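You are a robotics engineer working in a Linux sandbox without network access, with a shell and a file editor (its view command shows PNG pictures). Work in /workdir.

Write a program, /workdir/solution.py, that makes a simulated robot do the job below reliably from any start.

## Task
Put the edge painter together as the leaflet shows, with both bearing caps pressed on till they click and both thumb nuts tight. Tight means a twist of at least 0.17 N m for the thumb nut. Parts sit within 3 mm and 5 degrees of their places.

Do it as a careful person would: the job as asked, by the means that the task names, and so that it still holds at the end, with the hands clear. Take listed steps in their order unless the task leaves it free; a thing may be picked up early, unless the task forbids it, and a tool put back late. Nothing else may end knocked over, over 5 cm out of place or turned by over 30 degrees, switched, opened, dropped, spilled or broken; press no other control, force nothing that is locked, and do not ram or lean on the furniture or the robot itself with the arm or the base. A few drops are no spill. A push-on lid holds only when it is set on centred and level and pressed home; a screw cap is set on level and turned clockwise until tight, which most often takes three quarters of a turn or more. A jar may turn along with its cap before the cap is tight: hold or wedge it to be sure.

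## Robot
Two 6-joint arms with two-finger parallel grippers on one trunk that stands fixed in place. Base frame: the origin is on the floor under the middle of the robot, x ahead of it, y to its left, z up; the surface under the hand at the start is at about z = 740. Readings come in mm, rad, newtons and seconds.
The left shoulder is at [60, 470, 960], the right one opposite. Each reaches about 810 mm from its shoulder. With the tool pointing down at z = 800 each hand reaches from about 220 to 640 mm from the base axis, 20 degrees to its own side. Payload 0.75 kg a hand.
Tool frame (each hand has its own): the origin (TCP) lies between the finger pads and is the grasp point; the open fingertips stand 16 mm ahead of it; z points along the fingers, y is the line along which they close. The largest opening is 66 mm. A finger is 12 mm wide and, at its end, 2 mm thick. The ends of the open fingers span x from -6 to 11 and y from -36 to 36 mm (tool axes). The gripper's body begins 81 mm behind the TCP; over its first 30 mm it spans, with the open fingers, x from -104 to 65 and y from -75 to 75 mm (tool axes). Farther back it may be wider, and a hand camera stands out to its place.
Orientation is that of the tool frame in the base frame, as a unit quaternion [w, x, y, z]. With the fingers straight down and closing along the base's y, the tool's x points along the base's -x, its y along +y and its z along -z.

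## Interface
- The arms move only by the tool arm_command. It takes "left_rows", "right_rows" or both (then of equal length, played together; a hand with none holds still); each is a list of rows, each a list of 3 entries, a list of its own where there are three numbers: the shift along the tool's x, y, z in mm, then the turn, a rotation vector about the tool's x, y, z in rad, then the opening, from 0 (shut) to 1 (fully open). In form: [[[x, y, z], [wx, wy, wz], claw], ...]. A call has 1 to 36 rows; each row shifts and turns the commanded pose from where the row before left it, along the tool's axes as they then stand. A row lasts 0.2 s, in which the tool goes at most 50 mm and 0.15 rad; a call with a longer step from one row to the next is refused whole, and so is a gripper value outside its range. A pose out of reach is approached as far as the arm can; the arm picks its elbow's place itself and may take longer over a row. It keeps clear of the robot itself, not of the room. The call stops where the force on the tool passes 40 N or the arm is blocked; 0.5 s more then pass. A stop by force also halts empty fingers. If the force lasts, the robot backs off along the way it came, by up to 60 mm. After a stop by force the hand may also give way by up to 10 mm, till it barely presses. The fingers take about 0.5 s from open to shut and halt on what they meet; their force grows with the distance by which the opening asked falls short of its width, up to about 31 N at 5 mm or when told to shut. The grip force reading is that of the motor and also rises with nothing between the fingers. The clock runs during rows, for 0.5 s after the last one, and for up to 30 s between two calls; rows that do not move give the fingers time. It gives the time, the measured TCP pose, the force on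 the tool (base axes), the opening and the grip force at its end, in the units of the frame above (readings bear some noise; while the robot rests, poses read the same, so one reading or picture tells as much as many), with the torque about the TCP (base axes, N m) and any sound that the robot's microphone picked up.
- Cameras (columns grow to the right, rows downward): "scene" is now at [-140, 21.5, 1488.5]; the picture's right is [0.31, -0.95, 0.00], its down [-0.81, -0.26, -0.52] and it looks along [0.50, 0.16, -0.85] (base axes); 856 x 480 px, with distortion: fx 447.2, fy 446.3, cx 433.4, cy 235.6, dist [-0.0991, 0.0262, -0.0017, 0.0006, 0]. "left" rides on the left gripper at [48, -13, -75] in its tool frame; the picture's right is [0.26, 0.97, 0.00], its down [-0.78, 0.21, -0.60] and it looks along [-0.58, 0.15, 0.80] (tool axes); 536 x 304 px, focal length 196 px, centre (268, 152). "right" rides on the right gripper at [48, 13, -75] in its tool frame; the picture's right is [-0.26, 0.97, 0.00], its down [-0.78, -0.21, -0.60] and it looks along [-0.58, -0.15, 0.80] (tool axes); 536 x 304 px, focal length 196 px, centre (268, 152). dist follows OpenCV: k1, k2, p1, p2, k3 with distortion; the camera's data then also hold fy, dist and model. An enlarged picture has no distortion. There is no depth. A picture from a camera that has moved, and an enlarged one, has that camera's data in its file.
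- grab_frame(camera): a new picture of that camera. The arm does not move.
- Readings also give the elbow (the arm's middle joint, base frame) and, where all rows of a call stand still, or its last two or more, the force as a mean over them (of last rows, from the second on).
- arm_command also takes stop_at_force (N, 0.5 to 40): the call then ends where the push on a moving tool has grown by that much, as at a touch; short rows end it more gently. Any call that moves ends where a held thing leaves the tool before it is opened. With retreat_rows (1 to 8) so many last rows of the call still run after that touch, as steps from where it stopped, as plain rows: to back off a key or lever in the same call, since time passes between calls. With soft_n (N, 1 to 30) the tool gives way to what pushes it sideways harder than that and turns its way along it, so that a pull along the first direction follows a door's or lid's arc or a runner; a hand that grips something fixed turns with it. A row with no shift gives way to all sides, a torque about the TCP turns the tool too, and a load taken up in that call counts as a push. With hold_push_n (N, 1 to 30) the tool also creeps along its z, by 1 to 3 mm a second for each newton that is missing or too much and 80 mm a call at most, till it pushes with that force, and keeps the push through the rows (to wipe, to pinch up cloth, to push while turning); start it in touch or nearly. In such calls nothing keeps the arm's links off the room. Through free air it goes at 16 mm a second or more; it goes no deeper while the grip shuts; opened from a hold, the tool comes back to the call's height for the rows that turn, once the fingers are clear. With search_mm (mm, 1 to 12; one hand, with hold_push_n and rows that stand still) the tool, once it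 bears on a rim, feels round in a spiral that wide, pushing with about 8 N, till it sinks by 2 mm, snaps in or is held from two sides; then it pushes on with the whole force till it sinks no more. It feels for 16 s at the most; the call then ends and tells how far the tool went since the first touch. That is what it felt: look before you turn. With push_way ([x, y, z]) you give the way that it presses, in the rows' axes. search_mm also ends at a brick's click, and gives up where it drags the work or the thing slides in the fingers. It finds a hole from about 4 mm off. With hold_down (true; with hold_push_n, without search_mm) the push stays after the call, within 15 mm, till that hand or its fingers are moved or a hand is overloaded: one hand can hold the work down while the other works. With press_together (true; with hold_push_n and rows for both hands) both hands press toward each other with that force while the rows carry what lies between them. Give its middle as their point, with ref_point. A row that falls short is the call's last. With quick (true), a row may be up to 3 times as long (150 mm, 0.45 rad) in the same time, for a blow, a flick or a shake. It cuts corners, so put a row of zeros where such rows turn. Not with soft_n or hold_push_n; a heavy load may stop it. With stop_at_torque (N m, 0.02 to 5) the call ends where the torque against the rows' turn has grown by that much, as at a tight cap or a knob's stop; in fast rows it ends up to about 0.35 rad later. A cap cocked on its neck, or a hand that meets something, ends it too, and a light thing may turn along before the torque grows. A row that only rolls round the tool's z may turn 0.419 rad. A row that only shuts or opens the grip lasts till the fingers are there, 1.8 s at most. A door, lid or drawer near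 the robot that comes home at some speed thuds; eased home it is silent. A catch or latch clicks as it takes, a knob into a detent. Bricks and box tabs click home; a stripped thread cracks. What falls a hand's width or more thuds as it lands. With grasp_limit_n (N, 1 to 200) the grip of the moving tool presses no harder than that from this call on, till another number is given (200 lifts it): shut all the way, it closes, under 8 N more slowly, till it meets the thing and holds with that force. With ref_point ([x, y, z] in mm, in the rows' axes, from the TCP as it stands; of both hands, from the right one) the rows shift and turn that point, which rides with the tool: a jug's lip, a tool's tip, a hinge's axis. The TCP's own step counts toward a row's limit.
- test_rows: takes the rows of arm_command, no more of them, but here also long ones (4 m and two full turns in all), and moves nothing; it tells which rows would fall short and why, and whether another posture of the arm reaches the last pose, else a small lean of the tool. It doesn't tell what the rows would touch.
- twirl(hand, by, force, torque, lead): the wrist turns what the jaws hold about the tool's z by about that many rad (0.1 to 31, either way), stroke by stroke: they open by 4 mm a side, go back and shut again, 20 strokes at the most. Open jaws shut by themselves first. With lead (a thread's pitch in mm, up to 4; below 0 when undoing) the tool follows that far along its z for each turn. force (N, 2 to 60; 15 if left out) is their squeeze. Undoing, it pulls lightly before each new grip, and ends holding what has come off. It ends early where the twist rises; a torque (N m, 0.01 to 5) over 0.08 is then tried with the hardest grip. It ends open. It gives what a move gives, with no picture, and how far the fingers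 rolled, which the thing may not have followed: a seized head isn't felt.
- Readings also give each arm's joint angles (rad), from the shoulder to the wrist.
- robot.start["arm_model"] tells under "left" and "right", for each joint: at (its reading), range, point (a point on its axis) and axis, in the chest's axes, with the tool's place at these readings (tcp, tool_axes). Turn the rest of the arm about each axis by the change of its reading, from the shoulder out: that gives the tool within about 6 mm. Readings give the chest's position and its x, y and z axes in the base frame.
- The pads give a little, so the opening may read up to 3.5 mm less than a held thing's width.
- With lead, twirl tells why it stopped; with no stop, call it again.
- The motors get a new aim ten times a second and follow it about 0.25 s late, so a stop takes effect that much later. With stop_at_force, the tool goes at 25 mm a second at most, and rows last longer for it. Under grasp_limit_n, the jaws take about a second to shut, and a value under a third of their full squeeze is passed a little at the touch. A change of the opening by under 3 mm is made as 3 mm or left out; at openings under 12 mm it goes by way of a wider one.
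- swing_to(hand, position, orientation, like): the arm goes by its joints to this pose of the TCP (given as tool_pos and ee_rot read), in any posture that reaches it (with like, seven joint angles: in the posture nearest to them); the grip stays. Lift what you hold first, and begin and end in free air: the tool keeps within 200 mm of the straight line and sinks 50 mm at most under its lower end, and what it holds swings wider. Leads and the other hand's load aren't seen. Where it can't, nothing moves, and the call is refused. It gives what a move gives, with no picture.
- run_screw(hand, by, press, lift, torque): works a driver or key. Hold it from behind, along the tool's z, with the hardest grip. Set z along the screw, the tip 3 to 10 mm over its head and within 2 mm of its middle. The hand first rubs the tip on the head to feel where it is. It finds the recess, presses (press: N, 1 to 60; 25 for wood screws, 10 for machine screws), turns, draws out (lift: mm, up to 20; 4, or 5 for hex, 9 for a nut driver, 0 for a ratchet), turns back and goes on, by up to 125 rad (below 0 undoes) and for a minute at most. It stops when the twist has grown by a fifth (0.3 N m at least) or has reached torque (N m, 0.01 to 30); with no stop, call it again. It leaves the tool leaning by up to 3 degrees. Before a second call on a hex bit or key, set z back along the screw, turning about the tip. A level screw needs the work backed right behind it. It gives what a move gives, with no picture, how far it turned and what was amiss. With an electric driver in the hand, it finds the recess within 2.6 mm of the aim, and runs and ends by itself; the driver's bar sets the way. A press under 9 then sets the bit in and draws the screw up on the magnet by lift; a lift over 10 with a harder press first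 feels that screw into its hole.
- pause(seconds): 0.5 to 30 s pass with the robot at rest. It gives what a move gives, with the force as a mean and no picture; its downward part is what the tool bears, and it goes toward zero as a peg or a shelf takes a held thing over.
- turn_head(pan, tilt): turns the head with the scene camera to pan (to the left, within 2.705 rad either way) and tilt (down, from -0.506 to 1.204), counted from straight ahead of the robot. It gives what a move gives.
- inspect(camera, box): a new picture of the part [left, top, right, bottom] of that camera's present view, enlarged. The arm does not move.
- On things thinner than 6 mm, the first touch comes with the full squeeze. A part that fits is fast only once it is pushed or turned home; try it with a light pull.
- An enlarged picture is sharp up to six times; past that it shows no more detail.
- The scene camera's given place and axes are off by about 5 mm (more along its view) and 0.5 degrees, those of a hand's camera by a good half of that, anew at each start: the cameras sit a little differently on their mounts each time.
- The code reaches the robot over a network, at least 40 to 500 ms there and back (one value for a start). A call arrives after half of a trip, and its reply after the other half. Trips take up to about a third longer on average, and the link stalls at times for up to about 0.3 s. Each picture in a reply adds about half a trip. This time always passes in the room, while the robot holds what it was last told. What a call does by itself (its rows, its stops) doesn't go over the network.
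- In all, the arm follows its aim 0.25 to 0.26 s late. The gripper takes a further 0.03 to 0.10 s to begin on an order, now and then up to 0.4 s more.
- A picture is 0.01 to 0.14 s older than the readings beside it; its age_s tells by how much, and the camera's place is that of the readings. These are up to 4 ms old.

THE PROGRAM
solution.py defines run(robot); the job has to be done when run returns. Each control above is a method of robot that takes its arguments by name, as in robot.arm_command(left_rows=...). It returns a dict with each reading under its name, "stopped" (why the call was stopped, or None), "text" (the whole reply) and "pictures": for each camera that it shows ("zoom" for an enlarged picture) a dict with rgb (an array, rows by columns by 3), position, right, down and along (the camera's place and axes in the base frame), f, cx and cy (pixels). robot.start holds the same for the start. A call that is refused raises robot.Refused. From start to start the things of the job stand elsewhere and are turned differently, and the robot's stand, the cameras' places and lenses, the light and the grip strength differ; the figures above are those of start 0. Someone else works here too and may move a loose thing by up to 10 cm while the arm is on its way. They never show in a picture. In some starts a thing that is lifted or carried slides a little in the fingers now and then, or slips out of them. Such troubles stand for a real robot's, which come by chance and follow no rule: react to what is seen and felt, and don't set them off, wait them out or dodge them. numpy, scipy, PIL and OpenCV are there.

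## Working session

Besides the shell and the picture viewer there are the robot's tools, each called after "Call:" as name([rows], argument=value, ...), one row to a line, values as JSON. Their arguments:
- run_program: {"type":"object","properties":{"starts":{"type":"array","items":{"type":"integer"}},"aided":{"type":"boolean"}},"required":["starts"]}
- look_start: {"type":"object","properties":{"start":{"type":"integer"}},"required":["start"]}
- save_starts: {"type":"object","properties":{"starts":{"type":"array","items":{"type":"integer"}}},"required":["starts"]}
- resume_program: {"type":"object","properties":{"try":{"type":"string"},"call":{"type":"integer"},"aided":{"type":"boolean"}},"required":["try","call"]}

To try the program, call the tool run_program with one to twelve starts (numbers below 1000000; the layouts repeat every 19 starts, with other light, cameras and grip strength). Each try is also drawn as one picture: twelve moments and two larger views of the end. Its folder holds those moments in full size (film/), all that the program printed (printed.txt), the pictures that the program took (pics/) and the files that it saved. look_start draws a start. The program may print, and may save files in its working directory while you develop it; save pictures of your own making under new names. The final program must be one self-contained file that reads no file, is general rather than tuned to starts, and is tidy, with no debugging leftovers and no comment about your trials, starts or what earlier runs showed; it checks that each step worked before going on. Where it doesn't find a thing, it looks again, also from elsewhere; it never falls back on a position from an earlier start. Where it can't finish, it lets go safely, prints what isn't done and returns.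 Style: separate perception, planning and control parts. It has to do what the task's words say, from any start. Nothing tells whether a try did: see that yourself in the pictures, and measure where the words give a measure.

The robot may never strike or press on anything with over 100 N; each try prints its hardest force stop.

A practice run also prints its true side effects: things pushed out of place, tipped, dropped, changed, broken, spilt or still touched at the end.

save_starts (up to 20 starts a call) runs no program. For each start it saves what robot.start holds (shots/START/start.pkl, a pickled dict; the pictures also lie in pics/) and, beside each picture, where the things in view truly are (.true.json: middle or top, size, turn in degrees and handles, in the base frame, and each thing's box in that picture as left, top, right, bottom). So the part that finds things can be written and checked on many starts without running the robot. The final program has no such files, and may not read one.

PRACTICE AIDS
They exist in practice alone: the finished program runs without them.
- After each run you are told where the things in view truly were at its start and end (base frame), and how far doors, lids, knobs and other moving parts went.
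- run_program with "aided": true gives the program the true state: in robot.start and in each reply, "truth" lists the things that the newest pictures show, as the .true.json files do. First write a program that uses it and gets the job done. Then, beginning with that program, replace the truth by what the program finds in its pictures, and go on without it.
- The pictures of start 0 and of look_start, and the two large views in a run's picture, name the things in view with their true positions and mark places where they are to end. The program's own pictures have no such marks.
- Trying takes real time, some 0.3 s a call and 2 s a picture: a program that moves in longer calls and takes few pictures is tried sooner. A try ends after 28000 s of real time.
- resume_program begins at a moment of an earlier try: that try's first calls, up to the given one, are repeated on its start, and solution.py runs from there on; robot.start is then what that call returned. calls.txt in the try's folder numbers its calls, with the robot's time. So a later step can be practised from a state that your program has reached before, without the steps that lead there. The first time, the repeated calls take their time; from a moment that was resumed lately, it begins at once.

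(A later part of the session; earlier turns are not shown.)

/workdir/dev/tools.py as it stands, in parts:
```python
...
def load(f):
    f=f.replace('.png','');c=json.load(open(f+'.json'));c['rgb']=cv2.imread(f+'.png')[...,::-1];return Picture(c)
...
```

View /workdir/v/a.png

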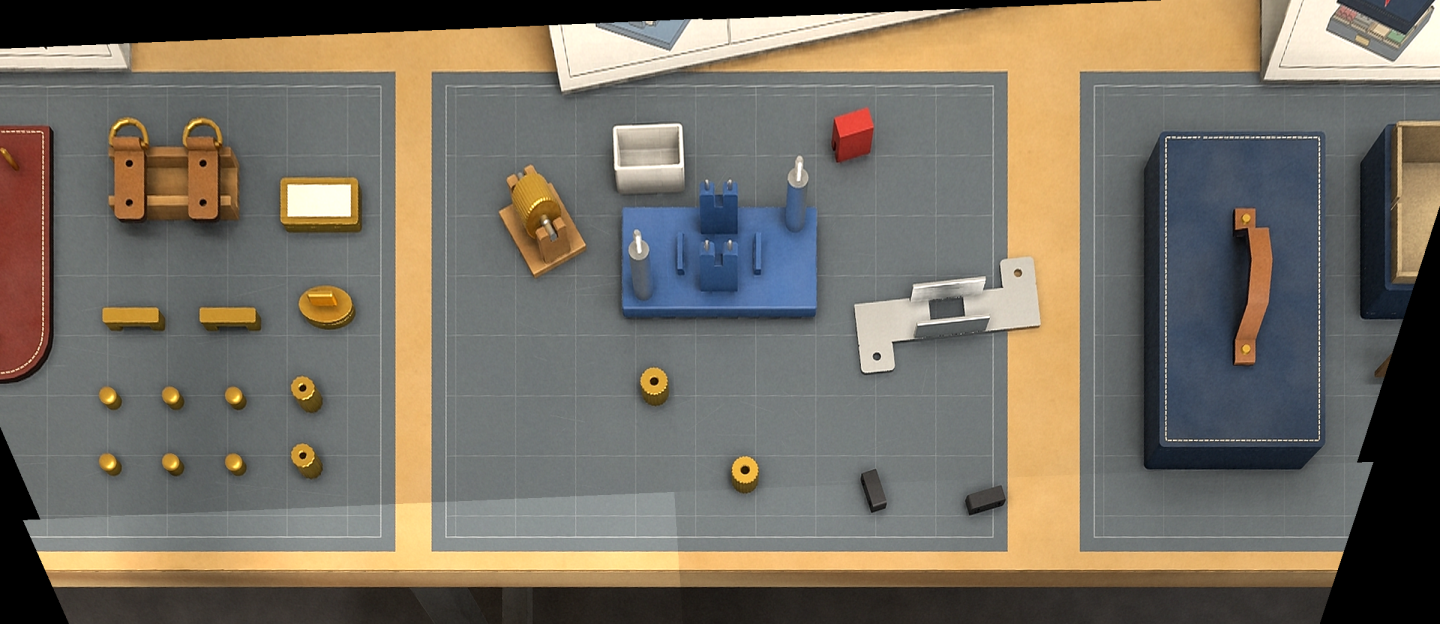

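```bash
cd /workdir; ls; ls src dev data | head -100; wc -l src/*; cat src/a_geom.py src/c_shape.py
```

```text
data
dev
mont.py
pics
r.sh
runs
shots
solution.py
src
start0
v
data:
survey19.pkl
survey20.pkl
survey21.pkl
survey22.pkl
survey23.pkl
survey24.pkl
survey25.pkl
survey26.pkl
survey27.pkl
survey28.pkl
survey29.pkl
survey30.pkl
survey31.pkl
survey32.pkl
survey33.pkl
survey34.pkl
survey35.pkl
survey36.pkl
survey37.pkl

dev:
base0.py
bundle.py
cams5.pkl
cams6.pkl
cams7.pkl
cams8.pkl
e1.py
e2.py
e3.py
e4.py
e5.py
e6.py
grid.py
kin0.py
par.pkl
parts0.py
rect.py
t1.py
t10.py
t11.py
t12.py
t2.py
t3.py
t4.py
t5.py
t6.py
t7.py
t8.py
t9.py
tools.py

src:
a_geom.py
c_shape.py
e_fit.py
   84 src/a_geom.py
  114 src/c_shape.py
  161 src/e_fit.py
  359 total
"""Assembles the edge painter with two soft arms that are guided by their hand cameras.

Lengths are in mm and angles in rad; a pose is a 4 x 4 matrix. The file has five parts: geometry,
models of the things, perception, planning and control; the job itself comes last.
"""
import itertools

import cv2
import numpy as np
from scipy.spatial import ConvexHull
from scipy.spatial.transform import Rotation

# ======================================================================== geometry

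DEG = np.pi / 180
EX, EY, EZ = np.eye(3)


def rot(vector):
    """Rotation matrix of a rotation vector."""
    return cv2.Rodrigues(np.asarray(vector, float))[0]


def rotvec(matrix):
    return Rotation.from_matrix(matrix[:3, :3]).as_rotvec()


def pose(position=(0, 0, 0), rotation=None):
    result = np.eye(4)
    result[:3, 3] = position
    if rotation is not None:
        result[:3, :3] = rotation
    return result


def turn(axis, angle):
    return pose(rotation=rot(axis * angle))


def shift(x=0.0, y=0.0, z=0.0):
    return pose((x, y, z))


def inv(p):
    return pose(-p[:3, :3].T @ p[:3, 3], p[:3, :3].T)


def apply(p, points):
    return np.asarray(points, float) @ p[:3, :3].T + p[:3, 3]


def nudged(p, step):
    """The pose shifted by step[:3] and turned about its own origin by step[3:], in outer axes."""
    return pose(p[:3, 3] + step[:3], rot(step[3:]) @ p[:3, :3])


def offset(p, reference):
    """The step for which nudged(reference, step) is p."""
    return np.r_[p[:3, 3] - reference[:3, 3], rotvec(p[:3, :3] @ reference[:3, :3].T)]


def unit(v):
    return v / np.maximum(np.linalg.norm(v, axis=-1, keepdims=True), 1e-9)


def norm(v):
    return float(np.linalg.norm(v))


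def wrap(angle, period=2 * np.pi):
    return (angle + period / 2) % period - period / 2


def heading(v):
    return float(np.arctan2(v[1], v[0]))


def angle_between(a, b):
    return float(np.arccos(np.clip(unit(a) @ unit(b), -1, 1)))


def corners(low, high):
    return np.array(list(itertools.product(*zip(low, high))), float)


# ======================================================================== models

class Shape:
    """A rigid thing: sample points on its edges, and convex solids that hide what lies behind them.

    An edge sample holds its place, its direction, the normals of the two faces that meet there, the
    radius by which it is rounded, a weight and a kind.
    """
    EDGE, BARREL, LINE = 0, 1, 2

    def __init__(self, spacing):
        self.spacing = spacing
        self.samples = np.zeros((0, 15))
        self.solids = []

    def _add(self, points, along, first, second, radius, weight, kind):
        block = np.zeros((len(points), 15))
        for k, column in enumerate((points, along, first, second)):
            block[:, 3 * k:3 * k + 3] = column
        block[:, 12:] = radius, weight, kind
        self.samples = np.vstack([self.samples, block])

    def edge(self, a, b, first, second, radius=0.0, weight=1.0, kind=EDGE, trim=0.6):
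        a, b = np.asarray(a, float), np.asarray(b, float)
        length = norm(b - a)
        count = max(1, round((length - 2 * trim) / self.spacing))
        along = (b - a) / length
        places = trim + (np.arange(count) + 0.5) / count * (length - 2 * trim)
        inward = radius * (np.asarray(first) + second) / (1 + np.dot(first, second)) if kind == self.EDGE else 0
        self._add(a - inward + places[:, None] * along, along, first, second, radius, weight, kind)

    def ring(self, centre, axis, radius, hole=False, weight=1.0, rounding=0.0):
        """The rim of a round face that looks along axis, or of a hole in such a face."""
        count = max(10, round(2 * np.pi * radius / self.spacing))
        u = unit(np.cross(axis, EX if abs(axis[0]) < 0.9 else EY))
        angles = np.arange(count)[:, None] * 2 * np.pi / count
        out = np.cos(angles) * u + np.sin(angles) * np.cross(axis, u)
        side = -out if hole else out
        self._add(centre + radius * out - rounding * (side + axis), np.cross(axis, out), axis, side, rounding, weight, self.EDGE)

    def solid(self, points, shrink=0.15):
        planes = np.unique(ConvexHull(points).equations.round(5), axis=0)
        planes[:, 3] += shrink
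        self.solids.append(planes)

    def block(self, low, high, shrink=0.15):
        self.solid(corners(low, high), shrink)

    def prism(self, outline, axis, start, end, radius=0.0, weights=(1, 1, 1), corner=0.0):
        """Edges of an outline (anticlockwise about the axis) drawn out from start to end.

        The weights are those of the edges at the start, along the axis and at the end.
        """
        w = np.eye(3)[axis]
        points = np.asarray(outline, float) @ np.eye(3)[[(axis + 1) % 3, (axis + 2) % 3]]
        following = np.roll(points, -1, 0)
        normals = unit(np.cross(following - points, w))
        for k, (a, b, n) in enumerate(zip(points, following, normals)):
            for level, facing, weight in ((start, -w, weights[0]), (end, w, weights[2])):
                if weight and norm(b - a) > 2 * corner + 1.5:
                    self.edge(a + level * w, b + level * w, facing, n, radius, weight, trim=0.6 + 0.7 * max(corner, radius))
            if weights[1] and np.cross(normals[k - 1], n) @ w > 0:
                self.edge(a + start * w, a + end * w, normals[k - 1], n, max(corner, radius), weights[1], trim=0.6 + radius)

    def box(self, low, high, radius=0.0, weights=(1, 1, 1), corner=0.0):
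        outline = [(low[0], low[1]), (high[0], low[1]), (high[0], high[1]), (low[0], high[1])]
        self.prism(outline, 2, low[2], high[2], radius, weights, corner)
        self.block(low, high, 0.15 + 0.45 * max(radius, corner))

    def cylinder(self, start, end, radius, weights=(1, 1, 1), rounding=0.0):
        start, end = np.asarray(start, float), np.asarray(end, float)
        axis = unit(end - start)
        for centre, facing, weight in ((start, -axis, weights[0]), (end, axis, weights[2])):
            if weight:
                self.ring(centre, facing, radius, weight=weight, rounding=rounding)
        if weights[1]:
            for side in (1, -1):
                self.edge(start, end, 0, 0, side * radius, weights[1], self.BARREL, 0.5 + rounding)
        u = unit(np.cross(axis, EX if abs(axis[0]) < 0.9 else EY))
        rim = np.array([rot(axis * k * np.pi / 6) @ u * radius for k in range(12)])
        self.solid(np.vstack([start + rim, end + rim]), 0.1 + 0.4 * rounding)

    def seen_from(self, eye):
        """Places, directions, weights and kinds of the samples that face the eye, and which are outlines."""
        s = self.samples
        points, along, first, second = s[:, 0:3], s[:, 3:6], s[:, 6:9], s[:, 9:12]
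        radius, weight, kind = s[:, 12:13], s[:, 13], s[:, 14]
        sight = unit(eye - points)
        a, b = (first * sight).sum(1), (second * sight).sum(1)
        across = unit(np.cross(along, sight))
        middle = unit(first + second)
        outline = (kind == self.BARREL) | ((kind == self.EDGE) & (np.minimum(a, b) < 0.06))
        sign = np.where((across * middle).sum(1) < 0, -1.0, 1.0)[:, None]
        points = points + radius * np.where(outline[:, None], across * sign, middle)
        facing = (kind != self.EDGE) | (np.maximum(a, b) > 0.1)
        facing &= np.abs((along * sight).sum(1)) < 0.97
        weight = weight * np.where((kind == self.EDGE) & ~outline, 0.6 / (1 + radius[:, 0]) ** 2, 1.0)
        return points[facing], along[facing], weight[facing], kind[facing], outline[facing]

    def hides(self, points, eye):
        """Whether the solids stand between each point and the eye."""
        hidden = np.zeros(len(points), bool)
        if self.solids and len(points):
            planes = np.vstack(self.solids)
            starts = np.cumsum([0] + [len(s) for s in self.solids[:-1]])
            here = points @ planes[:, :3].T + planes[:, 3]
            there = eye @ planes[:, :3].T + planes[:, 3]
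            crossing = here / np.where(np.abs(here - there) < 1e-9, 1e-9, here - there)
            enter = np.where(here > 0, np.where(there > 0, 2.0, crossing), 0.0)
            leave = np.where((here <= 0) & (there > 0), crossing, 1.0)
            hidden = (np.maximum.reduceat(enter, starts, 1) < np.minimum.reduceat(leave, starts, 1)).any(1)
        return hidden
```

```bash
cd /workdir; cat src/e_fit.py; cat dev/kin0.py; cat dev/base0.py
```

```text
# ======================================================================== perception: fitting models to pictures

class Picture:
    """A picture without distortion, with its lens and the pose that the robot gives for its camera."""

    def __init__(self, data):
        self.rgb = np.asarray(data["rgb"], np.float32)
        self.f = float(data["f"])
        self.centre = np.array([data["cx"], data["cy"]], float) - 0.5
        u, _, v = np.linalg.svd(np.column_stack([data["right"], data["down"], data["along"]]))
        self.camera = pose(data["position"], u @ v)
        self.size = np.array(self.rgb.shape[1::-1])
        if data.get("dist") is not None:
            lens = np.array([[self.f, 0, self.centre[0]], [0, data.get("fy", self.f), self.centre[1]], [0, 0, 1]])
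            ideal = lens.copy()
            ideal[1, 1] = self.f
            self.rgb = cv2.undistort(self.rgb, lens, np.asarray(data["dist"], float), None, ideal)
        self.tone = 16 * np.sqrt(cv2.GaussianBlur(self.rgb, (0, 0), 0.6).clip(0) + 4)

    def project(self, points):
        """Pixels of points that are given in the camera's axes."""
        return self.centre + self.f * points[..., :2] / np.maximum(points[..., 2:], 1.0)

    def rays(self, pixels):
        flat = (np.asarray(pixels, float) - self.centre) / self.f
        return np.concatenate([flat, np.ones(flat.shape[:-1] + (1,))], -1)

    def contains(self, pixels, margin=0):
        return ((pixels >= margin) & (pixels <= self.size - 1 - margin)).all(-1)

    def sample(self, image, pixels):
        grid = pixels.reshape(len(pixels), -1, 2).astype(np.float32)
        values = cv2.remap(image, grid, None, cv2.INTER_LINEAR, borderMode=cv2.BORDER_REPLICATE)
        return values.reshape(pixels.shape[:-1] + image.shape[2:])


class Body:
    """A shape at a pose. With a spread (6 standard deviations along its own axes) a fit may move it."""

    def __init__(self, shape, place, spread=None, visible=True):
        self.shape, self.pose, self.prior, self.visible = shape, place, place, visible
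        self.information = None
        if spread is not None:
            axes = np.kron(np.eye(2), place[:3, :3])
            self.information = axes @ np.diag(np.asarray(spread, float) ** -2) @ axes.T
        self.support, self.count, self.covariance = 0.0, 0, None


class Traces:
    """For one picture: the visible edge samples of all bodies, and the edges found across each of them."""
    PEAKS = 5

    def __init__(self, picture, camera, bodies, reach, stride=1):
        self.picture = picture
        to_camera = inv(camera.pose)
        eyes = [apply(inv(body.pose), camera.pose[:3, 3]) for body in bodies]
        blocks = []
        for index, body in enumerate(bodies):
            if not body.visible or not len(body.shape.samples):
                continue
            points, along, weight, kind, outline = (c[::stride] for c in body.shape.seen_from(eyes[index]))
            seen = apply(to_camera @ body.pose, points)
            keep = np.flatnonzero((seen[:, 2] > 25) & picture.contains(picture.project(seen), 3))
            for other, eye in zip(bodies, eyes):
                keep = keep[~other.shape.hides(apply(inv(other.pose) @ body.pose, points[keep]), eye)]
            pixels = picture.project(seen[keep])
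            ahead = picture.project(apply(to_camera @ body.pose, points[keep] + 0.1 * along[keep])) - pixels
            apart = np.linalg.norm(ahead, axis=1) * 10 * body.shape.spacing * stride
            blocks.append(np.column_stack([np.full(len(keep), index), points[keep], pixels, unit(ahead),
                                           weight[keep] * np.clip(apart / 4, 0.2, 1.0), kind[keep], outline[keep]]))
        table = np.vstack(blocks) if blocks else np.zeros((0, 11))
        self.body, self.points, self.pixels = table[:, 0].astype(int), table[:, 1:4], table[:, 4:6]
        self.along, self.weight = table[:, 6:8], table[:, 8]
        self.across = self.along[:, ::-1] * [1, -1]
        self.line, self.outline = table[:, 9] == Shape.LINE, table[:, 10] > 0
        if len(table) and reach:
            self._search(int(np.ceil(reach)) + 3)

    def _search(self, reach):
        steps = np.arange(-reach, reach + 1.0)
        grid = (self.pixels[:, None, None] + steps[None, :, None, None] * self.across[:, None, None]
                + np.arange(-2.4, 2.5, 1.2)[None, None, :, None] * self.along[:, None, None])
        profile = self.picture.sample(self.picture.tone, grid).mean(2)
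        slope = np.linalg.norm(profile[:, 3:-1] - profile[:, 1:-3], axis=2) / 2
        grey = profile.mean(2)
        ridge = 2.5 * (grey[:, 2:-2] - np.maximum(grey[:, 4:], grey[:, :-4]) * 0.5 - (grey[:, 4:] + grey[:, :-4]) * 0.25)
        response = np.where(self.line[:, None], ridge, slope)
        left, mid, right = response[:, :-2], response[:, 1:-1], response[:, 2:]
        height = np.where((mid > left) & (mid >= right), mid.clip(0), 0)
        place = steps[3:-3] + 0.5 * (left - right) / np.minimum(left - 2 * mid + right, -1e-6)
        best = np.argsort(-height, 1)[:, :self.PEAKS + reach // 6]
        height = np.take_along_axis(height, best, 1)
        self.found = np.take_along_axis(place, best, 1).clip(-reach, reach)
        self.strength = height ** 2 / (height ** 2 + 5.0 ** 2) * np.sqrt(height / (height.max(1, keepdims=True) + 1e-6))

    def linearise(self, camera, bodies):
        """Each sample's shift across its edge since the search, and how that grows as its body or the camera moves."""
        places = np.array([body.pose for body in bodies])[self.body]
        lever = np.einsum("nij,nj->ni", places[:, :3, :3], self.points)
        world = lever + places[:, :3, 3]
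        seen = apply(inv(camera.pose), world)
        moved = ((self.picture.project(seen) - self.pixels) * self.across).sum(1)
        depth = np.maximum(seen[:, 2:], 1.0)
        gradient = self.picture.f / depth * np.column_stack([self.across, -(self.across * seen[:, :2] / depth).sum(1)])
        gradient = gradient @ camera.pose[:3, :3].T
        return (moved, np.hstack([gradient, np.cross(lever, gradient)]),
                -np.hstack([gradient, np.cross(world - camera.pose[:3, 3], gradient)]))

    def match(self, moved, blur):
        """The distance from each sample to the edge that suits it, and the trust in that edge."""
        gaps = self.found - moved[:, None]
        liking = self.strength * np.exp(-0.5 * (gaps / blur) ** 2)
        total = liking.sum(1)
        return (liking * gaps).sum(1) / (total + 1e-9), total / (total + 0.15)


def fit(pictures, camera, bodies, blurs=(5.0, 3.0, 1.8, 1.1)):
    """Moves the camera and the bodies, as far as their spreads allow, till their edges lie on the pictures' edges.

    All pictures come from the same camera pose. Each body is told which share of its edges was found.
    """
    free = [b for b in [camera] + bodies if b.information is not None]
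    slot = {id(b): slice(6 * k, 6 * k + 6) for k, b in enumerate(free)}
    traces, normal = [], np.eye(6 * len(free))
    for blur in blurs:
        traces = [Traces(p, camera, bodies, 2.5 * blur + 1, 2 if blur > 2.5 else 1) for p in pictures]
        traces = [t for t in traces if len(t.body)]
        for _ in range(5):
            normal, right = np.zeros((6 * len(free),) * 2), np.zeros(6 * len(free))
            for b in free:
                normal[slot[id(b)], slot[id(b)]] = b.information
                right[slot[id(b)]] = b.information @ offset(b.prior, b.pose)
            for trace in traces:
                moved, by_body, by_camera = trace.linearise(camera, bodies)
                gap, trust = trace.match(moved, blur)
                jacobian = np.zeros((len(gap), len(right)))
                if id(camera) in slot:
                    jacobian[:, slot[id(camera)]] = by_camera
                for index, b in enumerate(bodies):
                    if id(b) in slot:
                        jacobian[trace.body == index, slot[id(b)]] = by_body[trace.body == index]
                weighted = jacobian * (trust * trace.weight / blur ** 2)[:, None]
                normal += weighted.T @ jacobian
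                right += weighted.T @ gap
            step = np.linalg.solve(normal, right)
            for b in free:
                b.pose = nudged(b.pose, 1.3 * step[slot[id(b)]])
    covariance = np.linalg.inv(normal)
    for b in free:
        b.covariance = covariance[slot[id(b)], slot[id(b)]]
    hits, totals, counts = np.zeros((3, len(bodies)))
    for trace in traces:
        trust = trace.match(trace.linearise(camera, bodies)[0], 0.9)[1]
        hits += np.bincount(trace.body, trust * trace.weight, len(bodies))
        totals += np.bincount(trace.body, trace.weight, len(bodies))
        counts += np.bincount(trace.body, minlength=len(bodies))
    for b, hit, total, count in zip(bodies, hits, totals, counts):
        b.support, b.count = hit / max(total, 1e-6), int(count)
    return traces

SH={'left':np.array([60.,470,960]),'right':np.array([60.,-470,960])}
MI={'left':-1.,'right':1.}
L1=np.hypot(300,60);A1=np.arctan2(60,300);L2=300.;L3=200.
QLO=np.array([-3.05,-1.815,0.035,-3.05,-1.83,-3.05]);QHI=np.array([3.05,1.22,3.1,3.05,2.199,3.05])
def Rz(a): c,s=np.cos(a),np.sin(a);return np.array([[c,-s,0],[s,c,0],[0,0,1]])
def Ry(a): c,s=np.cos(a),np.sin(a);return np.array([[c,0,s],[0,1,0],[-s,0,c]])
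def fk(h,q):
    m=MI[h];B=Rz(m*q[0]);F=B@Ry(q[1]+q[2])
    R=F@Rz(m*q[3])@Ry(q[4])@Rz(m*q[5])
    return SH[h]+L1*(B@Ry(q[1]+A1))[:,2]+L2*F[:,2]+L3*R[:,2],R
def ik(h,p,R):
    m=MI[h];w=np.array(p)-L3*R[:,2]-SH[h];d=np.linalg.norm(w)
    if d>L1+L2-0.5: return None
    a0=np.arctan2(w[1],w[0]);el=np.arctan2(np.hypot(w[0],w[1]),w[2])
    u=el-np.arccos((L1**2+d*d-L2**2)/(2*L1*d));f=el+np.arccos((L2**2+d*d-L1**2)/(2*L2*d))
    M=(Rz(a0)@Ry(f)).T@R
    q=np.array([m*a0,u-A1,f-u+A1,m*np.arctan2(M[1,2],M[0,2]),np.arccos(np.clip(M[2,2],-1,1)),m*np.arctan2(M[2,1],-M[2,0])])
    return q
def okq(q): return q is not None and np.all(q>QLO+0.03) and np.all(q<QHI-0.03) and q[2]>0.35 and abs(q[3])<1.9
CAM={'left':(np.array([48.,-13,-75]),np.array([[0.26,0.97,0],[-0.78,0.21,-0.60],[-0.58,0.15,0.80]]).T),'right':(np.array([48.,13,-75]),np.array([[-0.26,0.97,0],[-0.78,-0.21,-0.60],[-0.58,-0.15,0.80]]).T)}
import numpy as np, pickle, time
from scipy.spatial.transform import Rotation as Rot
np.set_printoptions(suppress=True,precision=2,linewidth=200)
def q2R(q): return Rot.from_quat([q[1],q[2],q[3],q[0]]).as_matrix()
def R2q(R):
    q=Rot.from_matrix(R).as_quat(); return [float(q[3]),float(q[0]),float(q[1]),float(q[2])]
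def rv(v): return Rot.from_rotvec(v).as_matrix()
def logR(R): return Rot.from_matrix(R).as_rotvec()
DOWN=np.diag([-1.,1.,-1.])
def down(yaw=0,pitch=0,roll=0):
    return rv([0,0,np.radians(yaw)])@DOWN@rv([0,np.radians(pitch),0])@rv([np.radians(roll),0,0])
class Log:
    def __init__(s,robot): s.r=robot; s.log=[]; s.start=robot.start; s.n=0; s.last=robot.start
    def __getattr__(s,n):
        def f(**k):
            r=getattr(s.r,n)(**k); s.n+=1
            s.log.append((s.n,n,k,{a:(b if a!='pictures' else {c:{x:y for x,y in p.items() if x!='rgb'} for c,p in b.items()}) for a,b in r.items()}))
            if 'left_tool_pos' in r: s.last=r
            return r
        return f
    def save(s): pickle.dump(s.log,open('log.pkl','wb'))
class Arm:
    def __init__(s,rb,h):
        s.rb=rb;s.h=h;s.p,s.R=s.pose();s.claw=1.0
    def pose(s):
        r=s.rb.last
        return np.array(r[s.h+'_tool_pos']),q2R(r[s.h+'_ee_rot'])
    def swing(s,p,R):
        q=ik(s.h,np.array(p,float),R);r=s.rb.swing_to(hand=s.h,position=[float(x) for x in p],orientation=R2q(R),like=[float(x) for x in np.insert(q,2,0)]); s.p=np.array(p,float);s.R=R;return r
    def move(s,p=None,R=None,claw=None,step=40,rstep=0.12,extra=0,**k):
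        p=s.p if p is None else np.array(p,float); R=s.R if R is None else R
        if claw is not None: s.claw=claw
        w=logR(s.R.T@R); n=int(max(1,np.ceil(np.linalg.norm(p-s.p)/step),np.ceil(np.linalg.norm(w)/rstep)))
        rows=[];Rc=s.R;d=(p-s.p)/n
        for i in range(n):
            rows.append([[float(x) for x in Rc.T@d],[float(x) for x in w/n],s.claw]);Rc=Rc@rv(w/n)
        rows+=[[[0,0,0],[0,0,0],s.claw]]*extra
        r=s.rb.arm_command(**{s.h+'_rows':rows},**k); s.p=p;s.R=R
        return r
    def show(s,tag=''):
        p,R=s.pose();r=s.rb.last
        print(s.rb.n,tag,'t=%.1f'%r['clock'],'cmd',s.p,'err',p-s.p,'rot',np.degrees(logR(R@s.R.T)),'F',r[s.h+'_contact_force'],'T',r[s.h+'_wrist_torque'],'gap',r[s.h+'_finger_gap'],r[s.h+'_finger_force'],'q',r[s.h+'_joint angles'],r['stopped'] or '')
```

```bash
cd /workdir; cat dev/parts0.py; cat dev/tools.py; cat r.sh; python -c "
import pickle;print(pickle.load(open('dev/par.pkl','rb')))"
```

```text
def O(p): return type('P',(),p)
PAR={}
PAR['frame']=dict(L=80,W=42,H=10,pr=1.0,px=14,py0=19,py1=29,ph=42,sw=3.8,sz=31,pinx=9,piny=24,pinr=2,pinh=48,sx=62,sy=28,pilr=8,pilh=50,str=3,sth=64.5,r0=29,r1=33,rw=15,rh=15,r0b=29,r1b=33)
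def frame_shape(p):
    p=O(p); s=Shape(2.0)
    s.box((-p.L,-p.W,0),(p.L,p.W,p.H),p.pr,(0.6,1,1))
    for k in (1,-1):
        y0,y1=sorted((k*p.py0,k*p.py1))
        s.prism([(p.H,-p.px),(p.ph,-p.px),(p.ph,-p.sw),(p.sz,-p.sw),(p.sz,p.sw),(p.ph,p.sw),(p.ph,p.px),(p.H,p.px)],1,y0,y1,0.3)
        s.block((-p.px,y0,0),(p.px,y1,p.sz),0.3)
        for j in (1,-1):
            x0,x1=sorted((j*p.sw,j*p.px)); s.block((x0,y0,0),(x1,y1,p.ph),0.3)
            s.cylinder((j*p.pinx,k*p.piny,p.ph),(j*p.pinx,k*p.piny,p.pinh),p.pinr,(0,0.5,0.3),1.0)
        s.cylinder((k*p.sx,k*p.sy,p.H),(k*p.sx,k*p.sy,p.pilh),p.pilr,(0.3,1,1.5))
        s.cylinder((k*p.sx,k*p.sy,p.pilh),(k*p.sx,k*p.sy,p.sth),p.str,(0,1,0.5),1.5)
        x0,x1=(p.r0,p.r1) if k>0 else (-p.r1b,-p.r0b)
        s.box((x0,-p.rw,p.H),(x1,p.rw,p.rh),0.3,(0.3,0.5,1))
    return s
PAR['mat']=dict(X=200,Y=240,bx=188,by=228,gx=50,gy=50,ox=-20,oy=20)
def mat_shape(p):
    p=O(p);s=Shape(4.0)
    for k in range(-3,4): s.edge((p.ox+p.gx*k,-225,0),(p.ox+p.gx*k,225,0),EZ,EZ,kind=Shape.LINE)
    for k in range(-4,5): s.edge((-185,p.oy+p.gy*k,0),(140,p.oy+p.gy*k,0),EZ,EZ,kind=Shape.LINE)
    s.prism([(-p.X,-p.Y),(p.X,-p.Y),(p.X,p.Y),(-p.X,p.Y)],2,-1,0,weights=(0,0,1))
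    c=[(-p.bx,-p.by,0),(p.bx,-p.by,0),(p.bx,p.by,0),(-p.bx,p.by,0)]
    for k in range(4): s.edge(c[k],c[k-1],EZ,EZ,kind=Shape.LINE)
    return s
PAR['trough']=dict(L=28,W=18,H=22,r=1.0,c=3,l=25,w=15,ri=0.8,fl=3,rb=1.0)
def trough_shape(p):
    p=O(p);s=Shape(1.5)
    out=[(-p.L,-p.W),(p.L,-p.W),(p.L,p.W),(-p.L,p.W)]
    s.prism(out,2,0,p.H,p.r,(0,1,1),p.c);s.prism(out,2,0,p.H,p.rb,(1,0,0),p.c)
    s.prism([(-p.l,-p.w),(-p.l,p.w),(p.l,p.w),(p.l,-p.w)],2,0,p.H,p.ri,(0,0,1),1.5)
    for k in (1,-1):
        s.block((k*p.l,-16,0),(k*p.L,16,p.H),0.6);s.block((-26,k*p.w,0),(26,k*p.W,p.H),0.6)
    s.block((-26,-16,0),(26,16,p.fl),0.6)
    return s
PAR['wiper']=dict(L=8.5,W=14.5,H=22,s0=-2,s1=2,sh=8,r=0.2)
def wiper_shape(p):
    p=O(p);s=Shape(1.0)
    s.prism([(0,-p.L),(p.H,-p.L),(p.H,p.L),(0,p.L),(0,p.s1),(p.sh,p.s1),(p.sh,p.s0),(0,p.s0)],1,-p.W,p.W,p.r)
    s.block((-p.L,-p.W,p.sh),(p.L,p.W,p.H),0.25);s.block((-p.L,-p.W,0),(p.s0,p.W,p.H),0.25);s.block((p.s1,-p.W,0),(p.L,p.W,p.H),0.25)
    return s
PAR['roller']=dict(R=15.8,W=12,cr=4,cy=18,ar=3,ay=28,rr=1.0)
def roller_shape(p):
    p=O(p);s=Shape(1.5)
    s.cylinder((0,-p.W,0),(0,p.W,0),p.R,rounding=p.rr)
    for k in (1,-1):
        s.cylinder((0,k*p.W,0),(0,k*p.cy,0),p.cr,(0.5,1,0.5),0.5)
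        s.cylinder((0,k*p.cy,0),(0,k*p.ay,0),p.ar,(0,1,1),0.3)
    return s
PAR['cradle']=dict(L=25,W=30,H=5,px=12,py0=20,py1=28,ph=28,sw=4,sz=21)
def cradle_shape(p):
    p=O(p);s=Shape(1.5)
    s.box((-p.L,-p.W,0),(p.L,p.W,p.H),0.8,(0.6,1,1))
    for k in (1,-1):
        y0,y1=sorted((k*p.py0,k*p.py1))
        s.prism([(p.H,-p.px),(p.ph,-p.px),(p.ph,-p.sw),(p.sz,-p.sw),(p.sz,p.sw),(p.ph,p.sw),(p.ph,p.px),(p.H,p.px)],1,y0,y1,0.5)
        s.block((-p.px,y0,0),(p.px,y1,p.sz),0.4)
        for j in (1,-1):
            x0,x1=sorted((j*p.sw,j*p.px)); s.block((x0,y0,0),(x1,y1,p.ph),0.4)
    return s
PAR['cap']=dict(L=15,W=5,H=6,c=2,hx=9,hr=2.3)
def cap_shape(p):
    p=O(p);s=Shape(0.8)
    s.box((-p.L,-p.W,-p.H),(p.L,p.W,p.H),0.0,corner=p.c)
    for k in (1,-1): s.ring(np.array([k*p.hx,0,-p.H]),-EZ,p.hr,True,0.5)
    return s
PAR['nut']=dict(R=10.7,H=14,r=3.7,rr=0.6)
def nut_shape(p):
    p=O(p);s=Shape(0.8)
    s.cylinder((0,0,0),(0,0,p.H),p.R,rounding=p.rr)
    s.ring(np.array([0,0,p.H]),EZ,p.r,True);s.ring(np.zeros(3),-EZ,p.r,True)
    return s
PAR['deck']=dict(L=76,W=16.5,T=3,e0=48,ey=40.5,hx=62,hy=28,hr=3.6,fx=30,f0=13.5,f1=16.5,fh=17,wx=14.5)
def deck_shape(p):
    p=O(p);s=Shape(2.0)
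    for k in (1,-1):
        o=[(p.fx,-p.W),(p.L,-p.W),(p.L,p.ey),(p.e0,p.ey),(p.e0,p.W),(p.fx,p.W)]
        o=[(k*x,k*y) for x,y in o]
        for a,b in zip(o[:-1],o[1:]):
            n=unit(np.cross(np.r_[b,0]-np.r_[a,0],EZ))
            s.edge((*a,p.T),(*b,p.T),EZ,n,trim=3);s.edge((*a,0),(*b,0),-EZ,n,weight=0.3,trim=3)
        s.edge((k*p.wx,-13,p.T),(k*p.wx,13,p.T),EZ,-k*EX)
        s.block((k*p.wx,-p.W,0),(k*p.L,p.W,p.T));s.block((k*p.e0,0,0),(k*p.L,k*p.ey,p.T))
        s.ring(np.array([k*p.hx,k*p.hy,p.T]),EZ,p.hr,True,1.5)
        y0,y1=sorted((k*p.f0,k*p.f1));s.box((-p.fx,y0,0),(p.fx,y1,p.fh),0.4,(0.3,1,1))
    return s
PAR['finger']=dict(y0=0.0,k=10.5,ax=10.6,az=21.5,bx=1.7,bz=21.0,b2=-17.5,ot=1.5,fx=22.1,fy=21,cx=4.14,cz=4.24,dx=-14.5,dz=-49.4,hx=12.6,hz=-37.1,ex=19,ez=-49.4,kx=20,kz=-45,kr=8,ky=26.7,fz=-32.75)
def finger_shape(p,side):
    p=O(p);s=Shape(1.5)
    def I(x,z): return np.array([x,side*(p.y0+p.k*0.01*(p.az-z)),z])
    def line(a,b,w=1): s.edge(a,b,-side*EY,-side*EY,weight=w,trim=1.5) if False else s._add(a+np.linspace(0.06,0.94,max(3,int(round(norm(b-a)/1.5/4))*4))[:,None]*(b-a),unit(b-a),0,0,0,w,Shape.BARREL)
    A,Bq=I(p.ax,p.az),I(p.bx,p.bz);Fo=np.array([p.fx,side*p.fy,p.fz])
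    line(A,Bq,2);line(Bq,I(p.b2,-45));Ao=A+side*p.ot*EY;line(Ao,Ao+0.6*(Fo-Ao))
    line(I(p.cx,p.cz),I(p.dx,p.dz),0.5);line(I(p.cx,p.cz),I(p.hx,p.hz),0.5);line(I(p.dx,p.dz),I(8,p.ez),0.5)
    return s
def finger_hull(p,side,grow):
    p=O(p);s=Shape(1.5)
    def I(x,z): return np.array([x,side*(p.y0+p.k*0.01*(p.az-z)),z])
    o=side*EY
    s.solid([I(p.ax,p.az),I(p.bx,p.bz),I(p.ax,p.az)+p.ot*o,I(p.bx,p.bz)+p.ot*o,I(p.b2-2,-53),I(p.b2-2,-53)+19*o,I(p.fx,p.fz),[p.fx,side*p.fy,p.fz],I(20,-53),I(20,-53)+19*o],-grow)
    s.solid([[p.kx+p.kr*np.cos(a),side*y,p.kz+p.kr*np.sin(a)] for a in np.arange(12)*np.pi/6 for y in (6.5,p.ky)],-grow)
    s.block((-20,side*8,-80),(22,side*28,-50),-grow)
    return s
PAR['fingerL']=PAR['fingerR']=PAR['finger']
MK=dict(finger=lambda p:finger_shape(p,1),hullP=lambda p:finger_hull(PAR['finger'],1,1.0),hullM=lambda p:finger_hull(PAR['finger'],-1,1.0),frame=frame_shape,mat=mat_shape,trough=trough_shape,wiper=wiper_shape,roller=roller_shape,cradle=cradle_shape,cap=cap_shape,nut=nut_shape,deck=deck_shape)
PAR['hullP']=PAR['hullM']={}
del PAR['fingerL'],PAR['fingerR']
import os,pickle
if os.path.exists('/workdir/dev/par.pkl'):
    for k,v in pickle.load(open('/workdir/dev/par.pkl','rb')).items(): PAR[k].update({a:b for a,b in v.items() if a in PAR[k]})
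SHP={k:MK[k](PAR[k]) for k in MK}
def world1():
    W=[('mat',shift(395,120,740)),('frame',flat(400,95,173)),('trough',flat(498,245,34)),('roller',flat(402,231,-66,764)),('cradle',flat(402,231,-66)),('wiper',flat(227,136,-139)),('deck',flat(427,-96,54)),
     ('cap',flat(495,179,-14,745)@turn(EX,np.pi/2)),('cap',flat(413,336,-74,745)@turn(EX,np.pi/2)),('nut',flat(296,241,0)),('nut',flat(246,-114,0))]
    return W
import json,glob,pickle,os,sys,time
np.set_printoptions(suppress=True,precision=2,linewidth=200)
def load(f):
    f=f.replace('.png','');c=json.load(open(f+'.json'));c['rgb']=cv2.imread(f+'.png')[...,::-1];return Picture(c)
def draw(pic,cam,bodies,scale=2,gain=1.0):
    im=cv2.resize(np.clip(pic.rgb[...,::-1]*gain,0,255).astype('u1'),None,fx=scale,fy=scale,interpolation=cv2.INTER_CUBIC)
    t=Traces(pic,cam,bodies,4)
    if len(t.body):
        gap,tr=t.match(np.zeros(len(t.body)),0.9)
        for p,w in zip(t.pixels,tr):
            cv2.circle(im,tuple(np.round(((p+0.5)*scale-0.5)*16).astype(int)),16,(0,255,0) if w>0.4 else (0,0,255),-1,cv2.LINE_AA,4)
    return im
def tile(ims,out,cols=2):
    h=max(i.shape[0] for i in ims);w=max(i.shape[1] for i in ims);rows=(len(ims)+cols-1)//cols
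    M=np.zeros((rows*h,cols*w,3),np.uint8)
    for k,i in enumerate(ims): M[(k//cols)*h:(k//cols)*h+i.shape[0],(k%cols)*w:(k%cols)*w+i.shape[1]]=i
    cv2.imwrite(out,M)
def flat(x,y,yaw,z=740): return pose((x,y,z),rot(EZ*yaw*DEG))
#!/bin/bash
cat "$@" > /tmp/run_$$.py; python3 /tmp/run_$$.py
{'frame': {'L': 80, 'W': 42, 'H': 12, 'pr': 1.0, 'px': 15, 'py0': 18.5, 'py1': 28.5, 'ph': 45.5, 'sw': 3.5, 'sz': 35.5, 'pinx': 9, 'piny': 23.5, 'pinr': 1.3, 'pinh': 52, 'sx': 62, 'sy': 28, 'pilr': 8, 'pilh': 50, 'str': 2.9, 'sth': 65, 'r0': 29, 'r1': 33, 'rw': 15, 'rh': 16, 'r0b': 29, 'r1b': 33}, 'mat': {'X': 200, 'Y': 240, 'bx': 188, 'by': 228, 'gx': 50, 'gy': 50, 'ox': -20, 'oy': 20}, 'trough': {'L': np.float64(28.246322000090633), 'W': np.float64(18.119311142726083), 'H': np.float64(21.625631757045415), 'r': 1.0, 'c': 3, 'l': np.float64(25.01666522984437), 'w': np.float64(15.071660315480967), 'ri': 0.8, 'fl': 3, 'rb': 1.0}, 'wiper': {'L': np.float64(8.390185745408322), 'W': np.float64(14.421134338009278), 'H': np.float64(21.743375921547283), 's0': np.float64(-1.9906051533617237), 's1': np.float64(1.9968224410414546), 'sh': np.float64(9.129817622139015), 'r': 0.2}, 'roller': {'R': np.float64(16.216262065477256), 'W': np.float64(11.909183450609715), 'cr': np.float64(3.9882888793866282), 'cy': np.float64(17.124404621910102), 'ar': np.float64(2.8863712043804712), 'ay': np.float64(28.26937492493818), 'rr': 1.0}, 'cradle': {'L': np.float64(25.084706520848652), 'W': np.float64(30.154185191377856), 'H': np.float64(4.540585907873904), 'px': np.float64(12.013743387556762), 'py0': np.float64(20.012826363020295), 'py1': np.float64(28.28340034756821), 'ph': np.float64(27.435359271696086), 'sw': np.float64(3.4539813413380003), 'sz': np.float64(20.999768372904512)}, 'cap': {'L': np.float64(14.99435847638994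), 'W': np.float64(4.279935761855116), 'H': np.float64(6.10319424028921), 'c': 2, 'hx': np.float64(9.131662088403953), 'hr': np.float64(2.602244411705639)}, 'nut': {'R': np.float64(10.883385072207675), 'H': np.float64(13.56548247356072), 'r': np.float64(3.292877064106674), 'rr': 0.6}, 'deck': {'L': np.float64(76.60270558335195), 'W': np.float64(17.309458900462957), 'T': np.float64(2.7148856438305025), 'e0': np.float64(47.974564859692855), 'ey': np.float64(40.9719338964632), 'hx': np.float64(62.26653933437038), 'hy': np.float64(28.1925358590093), 'hr': np.float64(2.9790444321774), 'fx': np.float64(29.931981451976416), 'f0': np.float64(13.744207413114735), 'f1': np.float64(17.077903279590807), 'fh': np.float64(16.29413738936536), 'wx': np.float64(14.246767966398378)}, 'finger': {'y0': np.float64(-0.19700532484152405), 'k': np.float64(9.782260790697768), 'ax': np.float64(11.140362547358803), 'az': np.float64(15.38735080160881), 'bx': np.float64(1.8499691981953132), 'bz': np.float64(15.300495003684407), 'b2': np.float64(-19.552821189249777), 'ot': np.float64(3.494445211454653), 'fx': 22.1, 'fy': np.float64(20.24425876400597), 'cx': np.float64(1.7540382858669432), 'cz': np.float64(14.998351492484014), 'dx': np.float64(-20.827303364482844), 'dz': np.float64(-48.55536323295885), 'hx': np.float64(12.693048593984441), 'hz': -37.1, 'ex': 19, 'ez': np.float64(-53.17664491390973), 'kx': 20, 'kz': -45, 'kr': 8, 'ky': 26.7, 'fz': -32.75}, 'hullP': {}, 'hullM': {}}
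```

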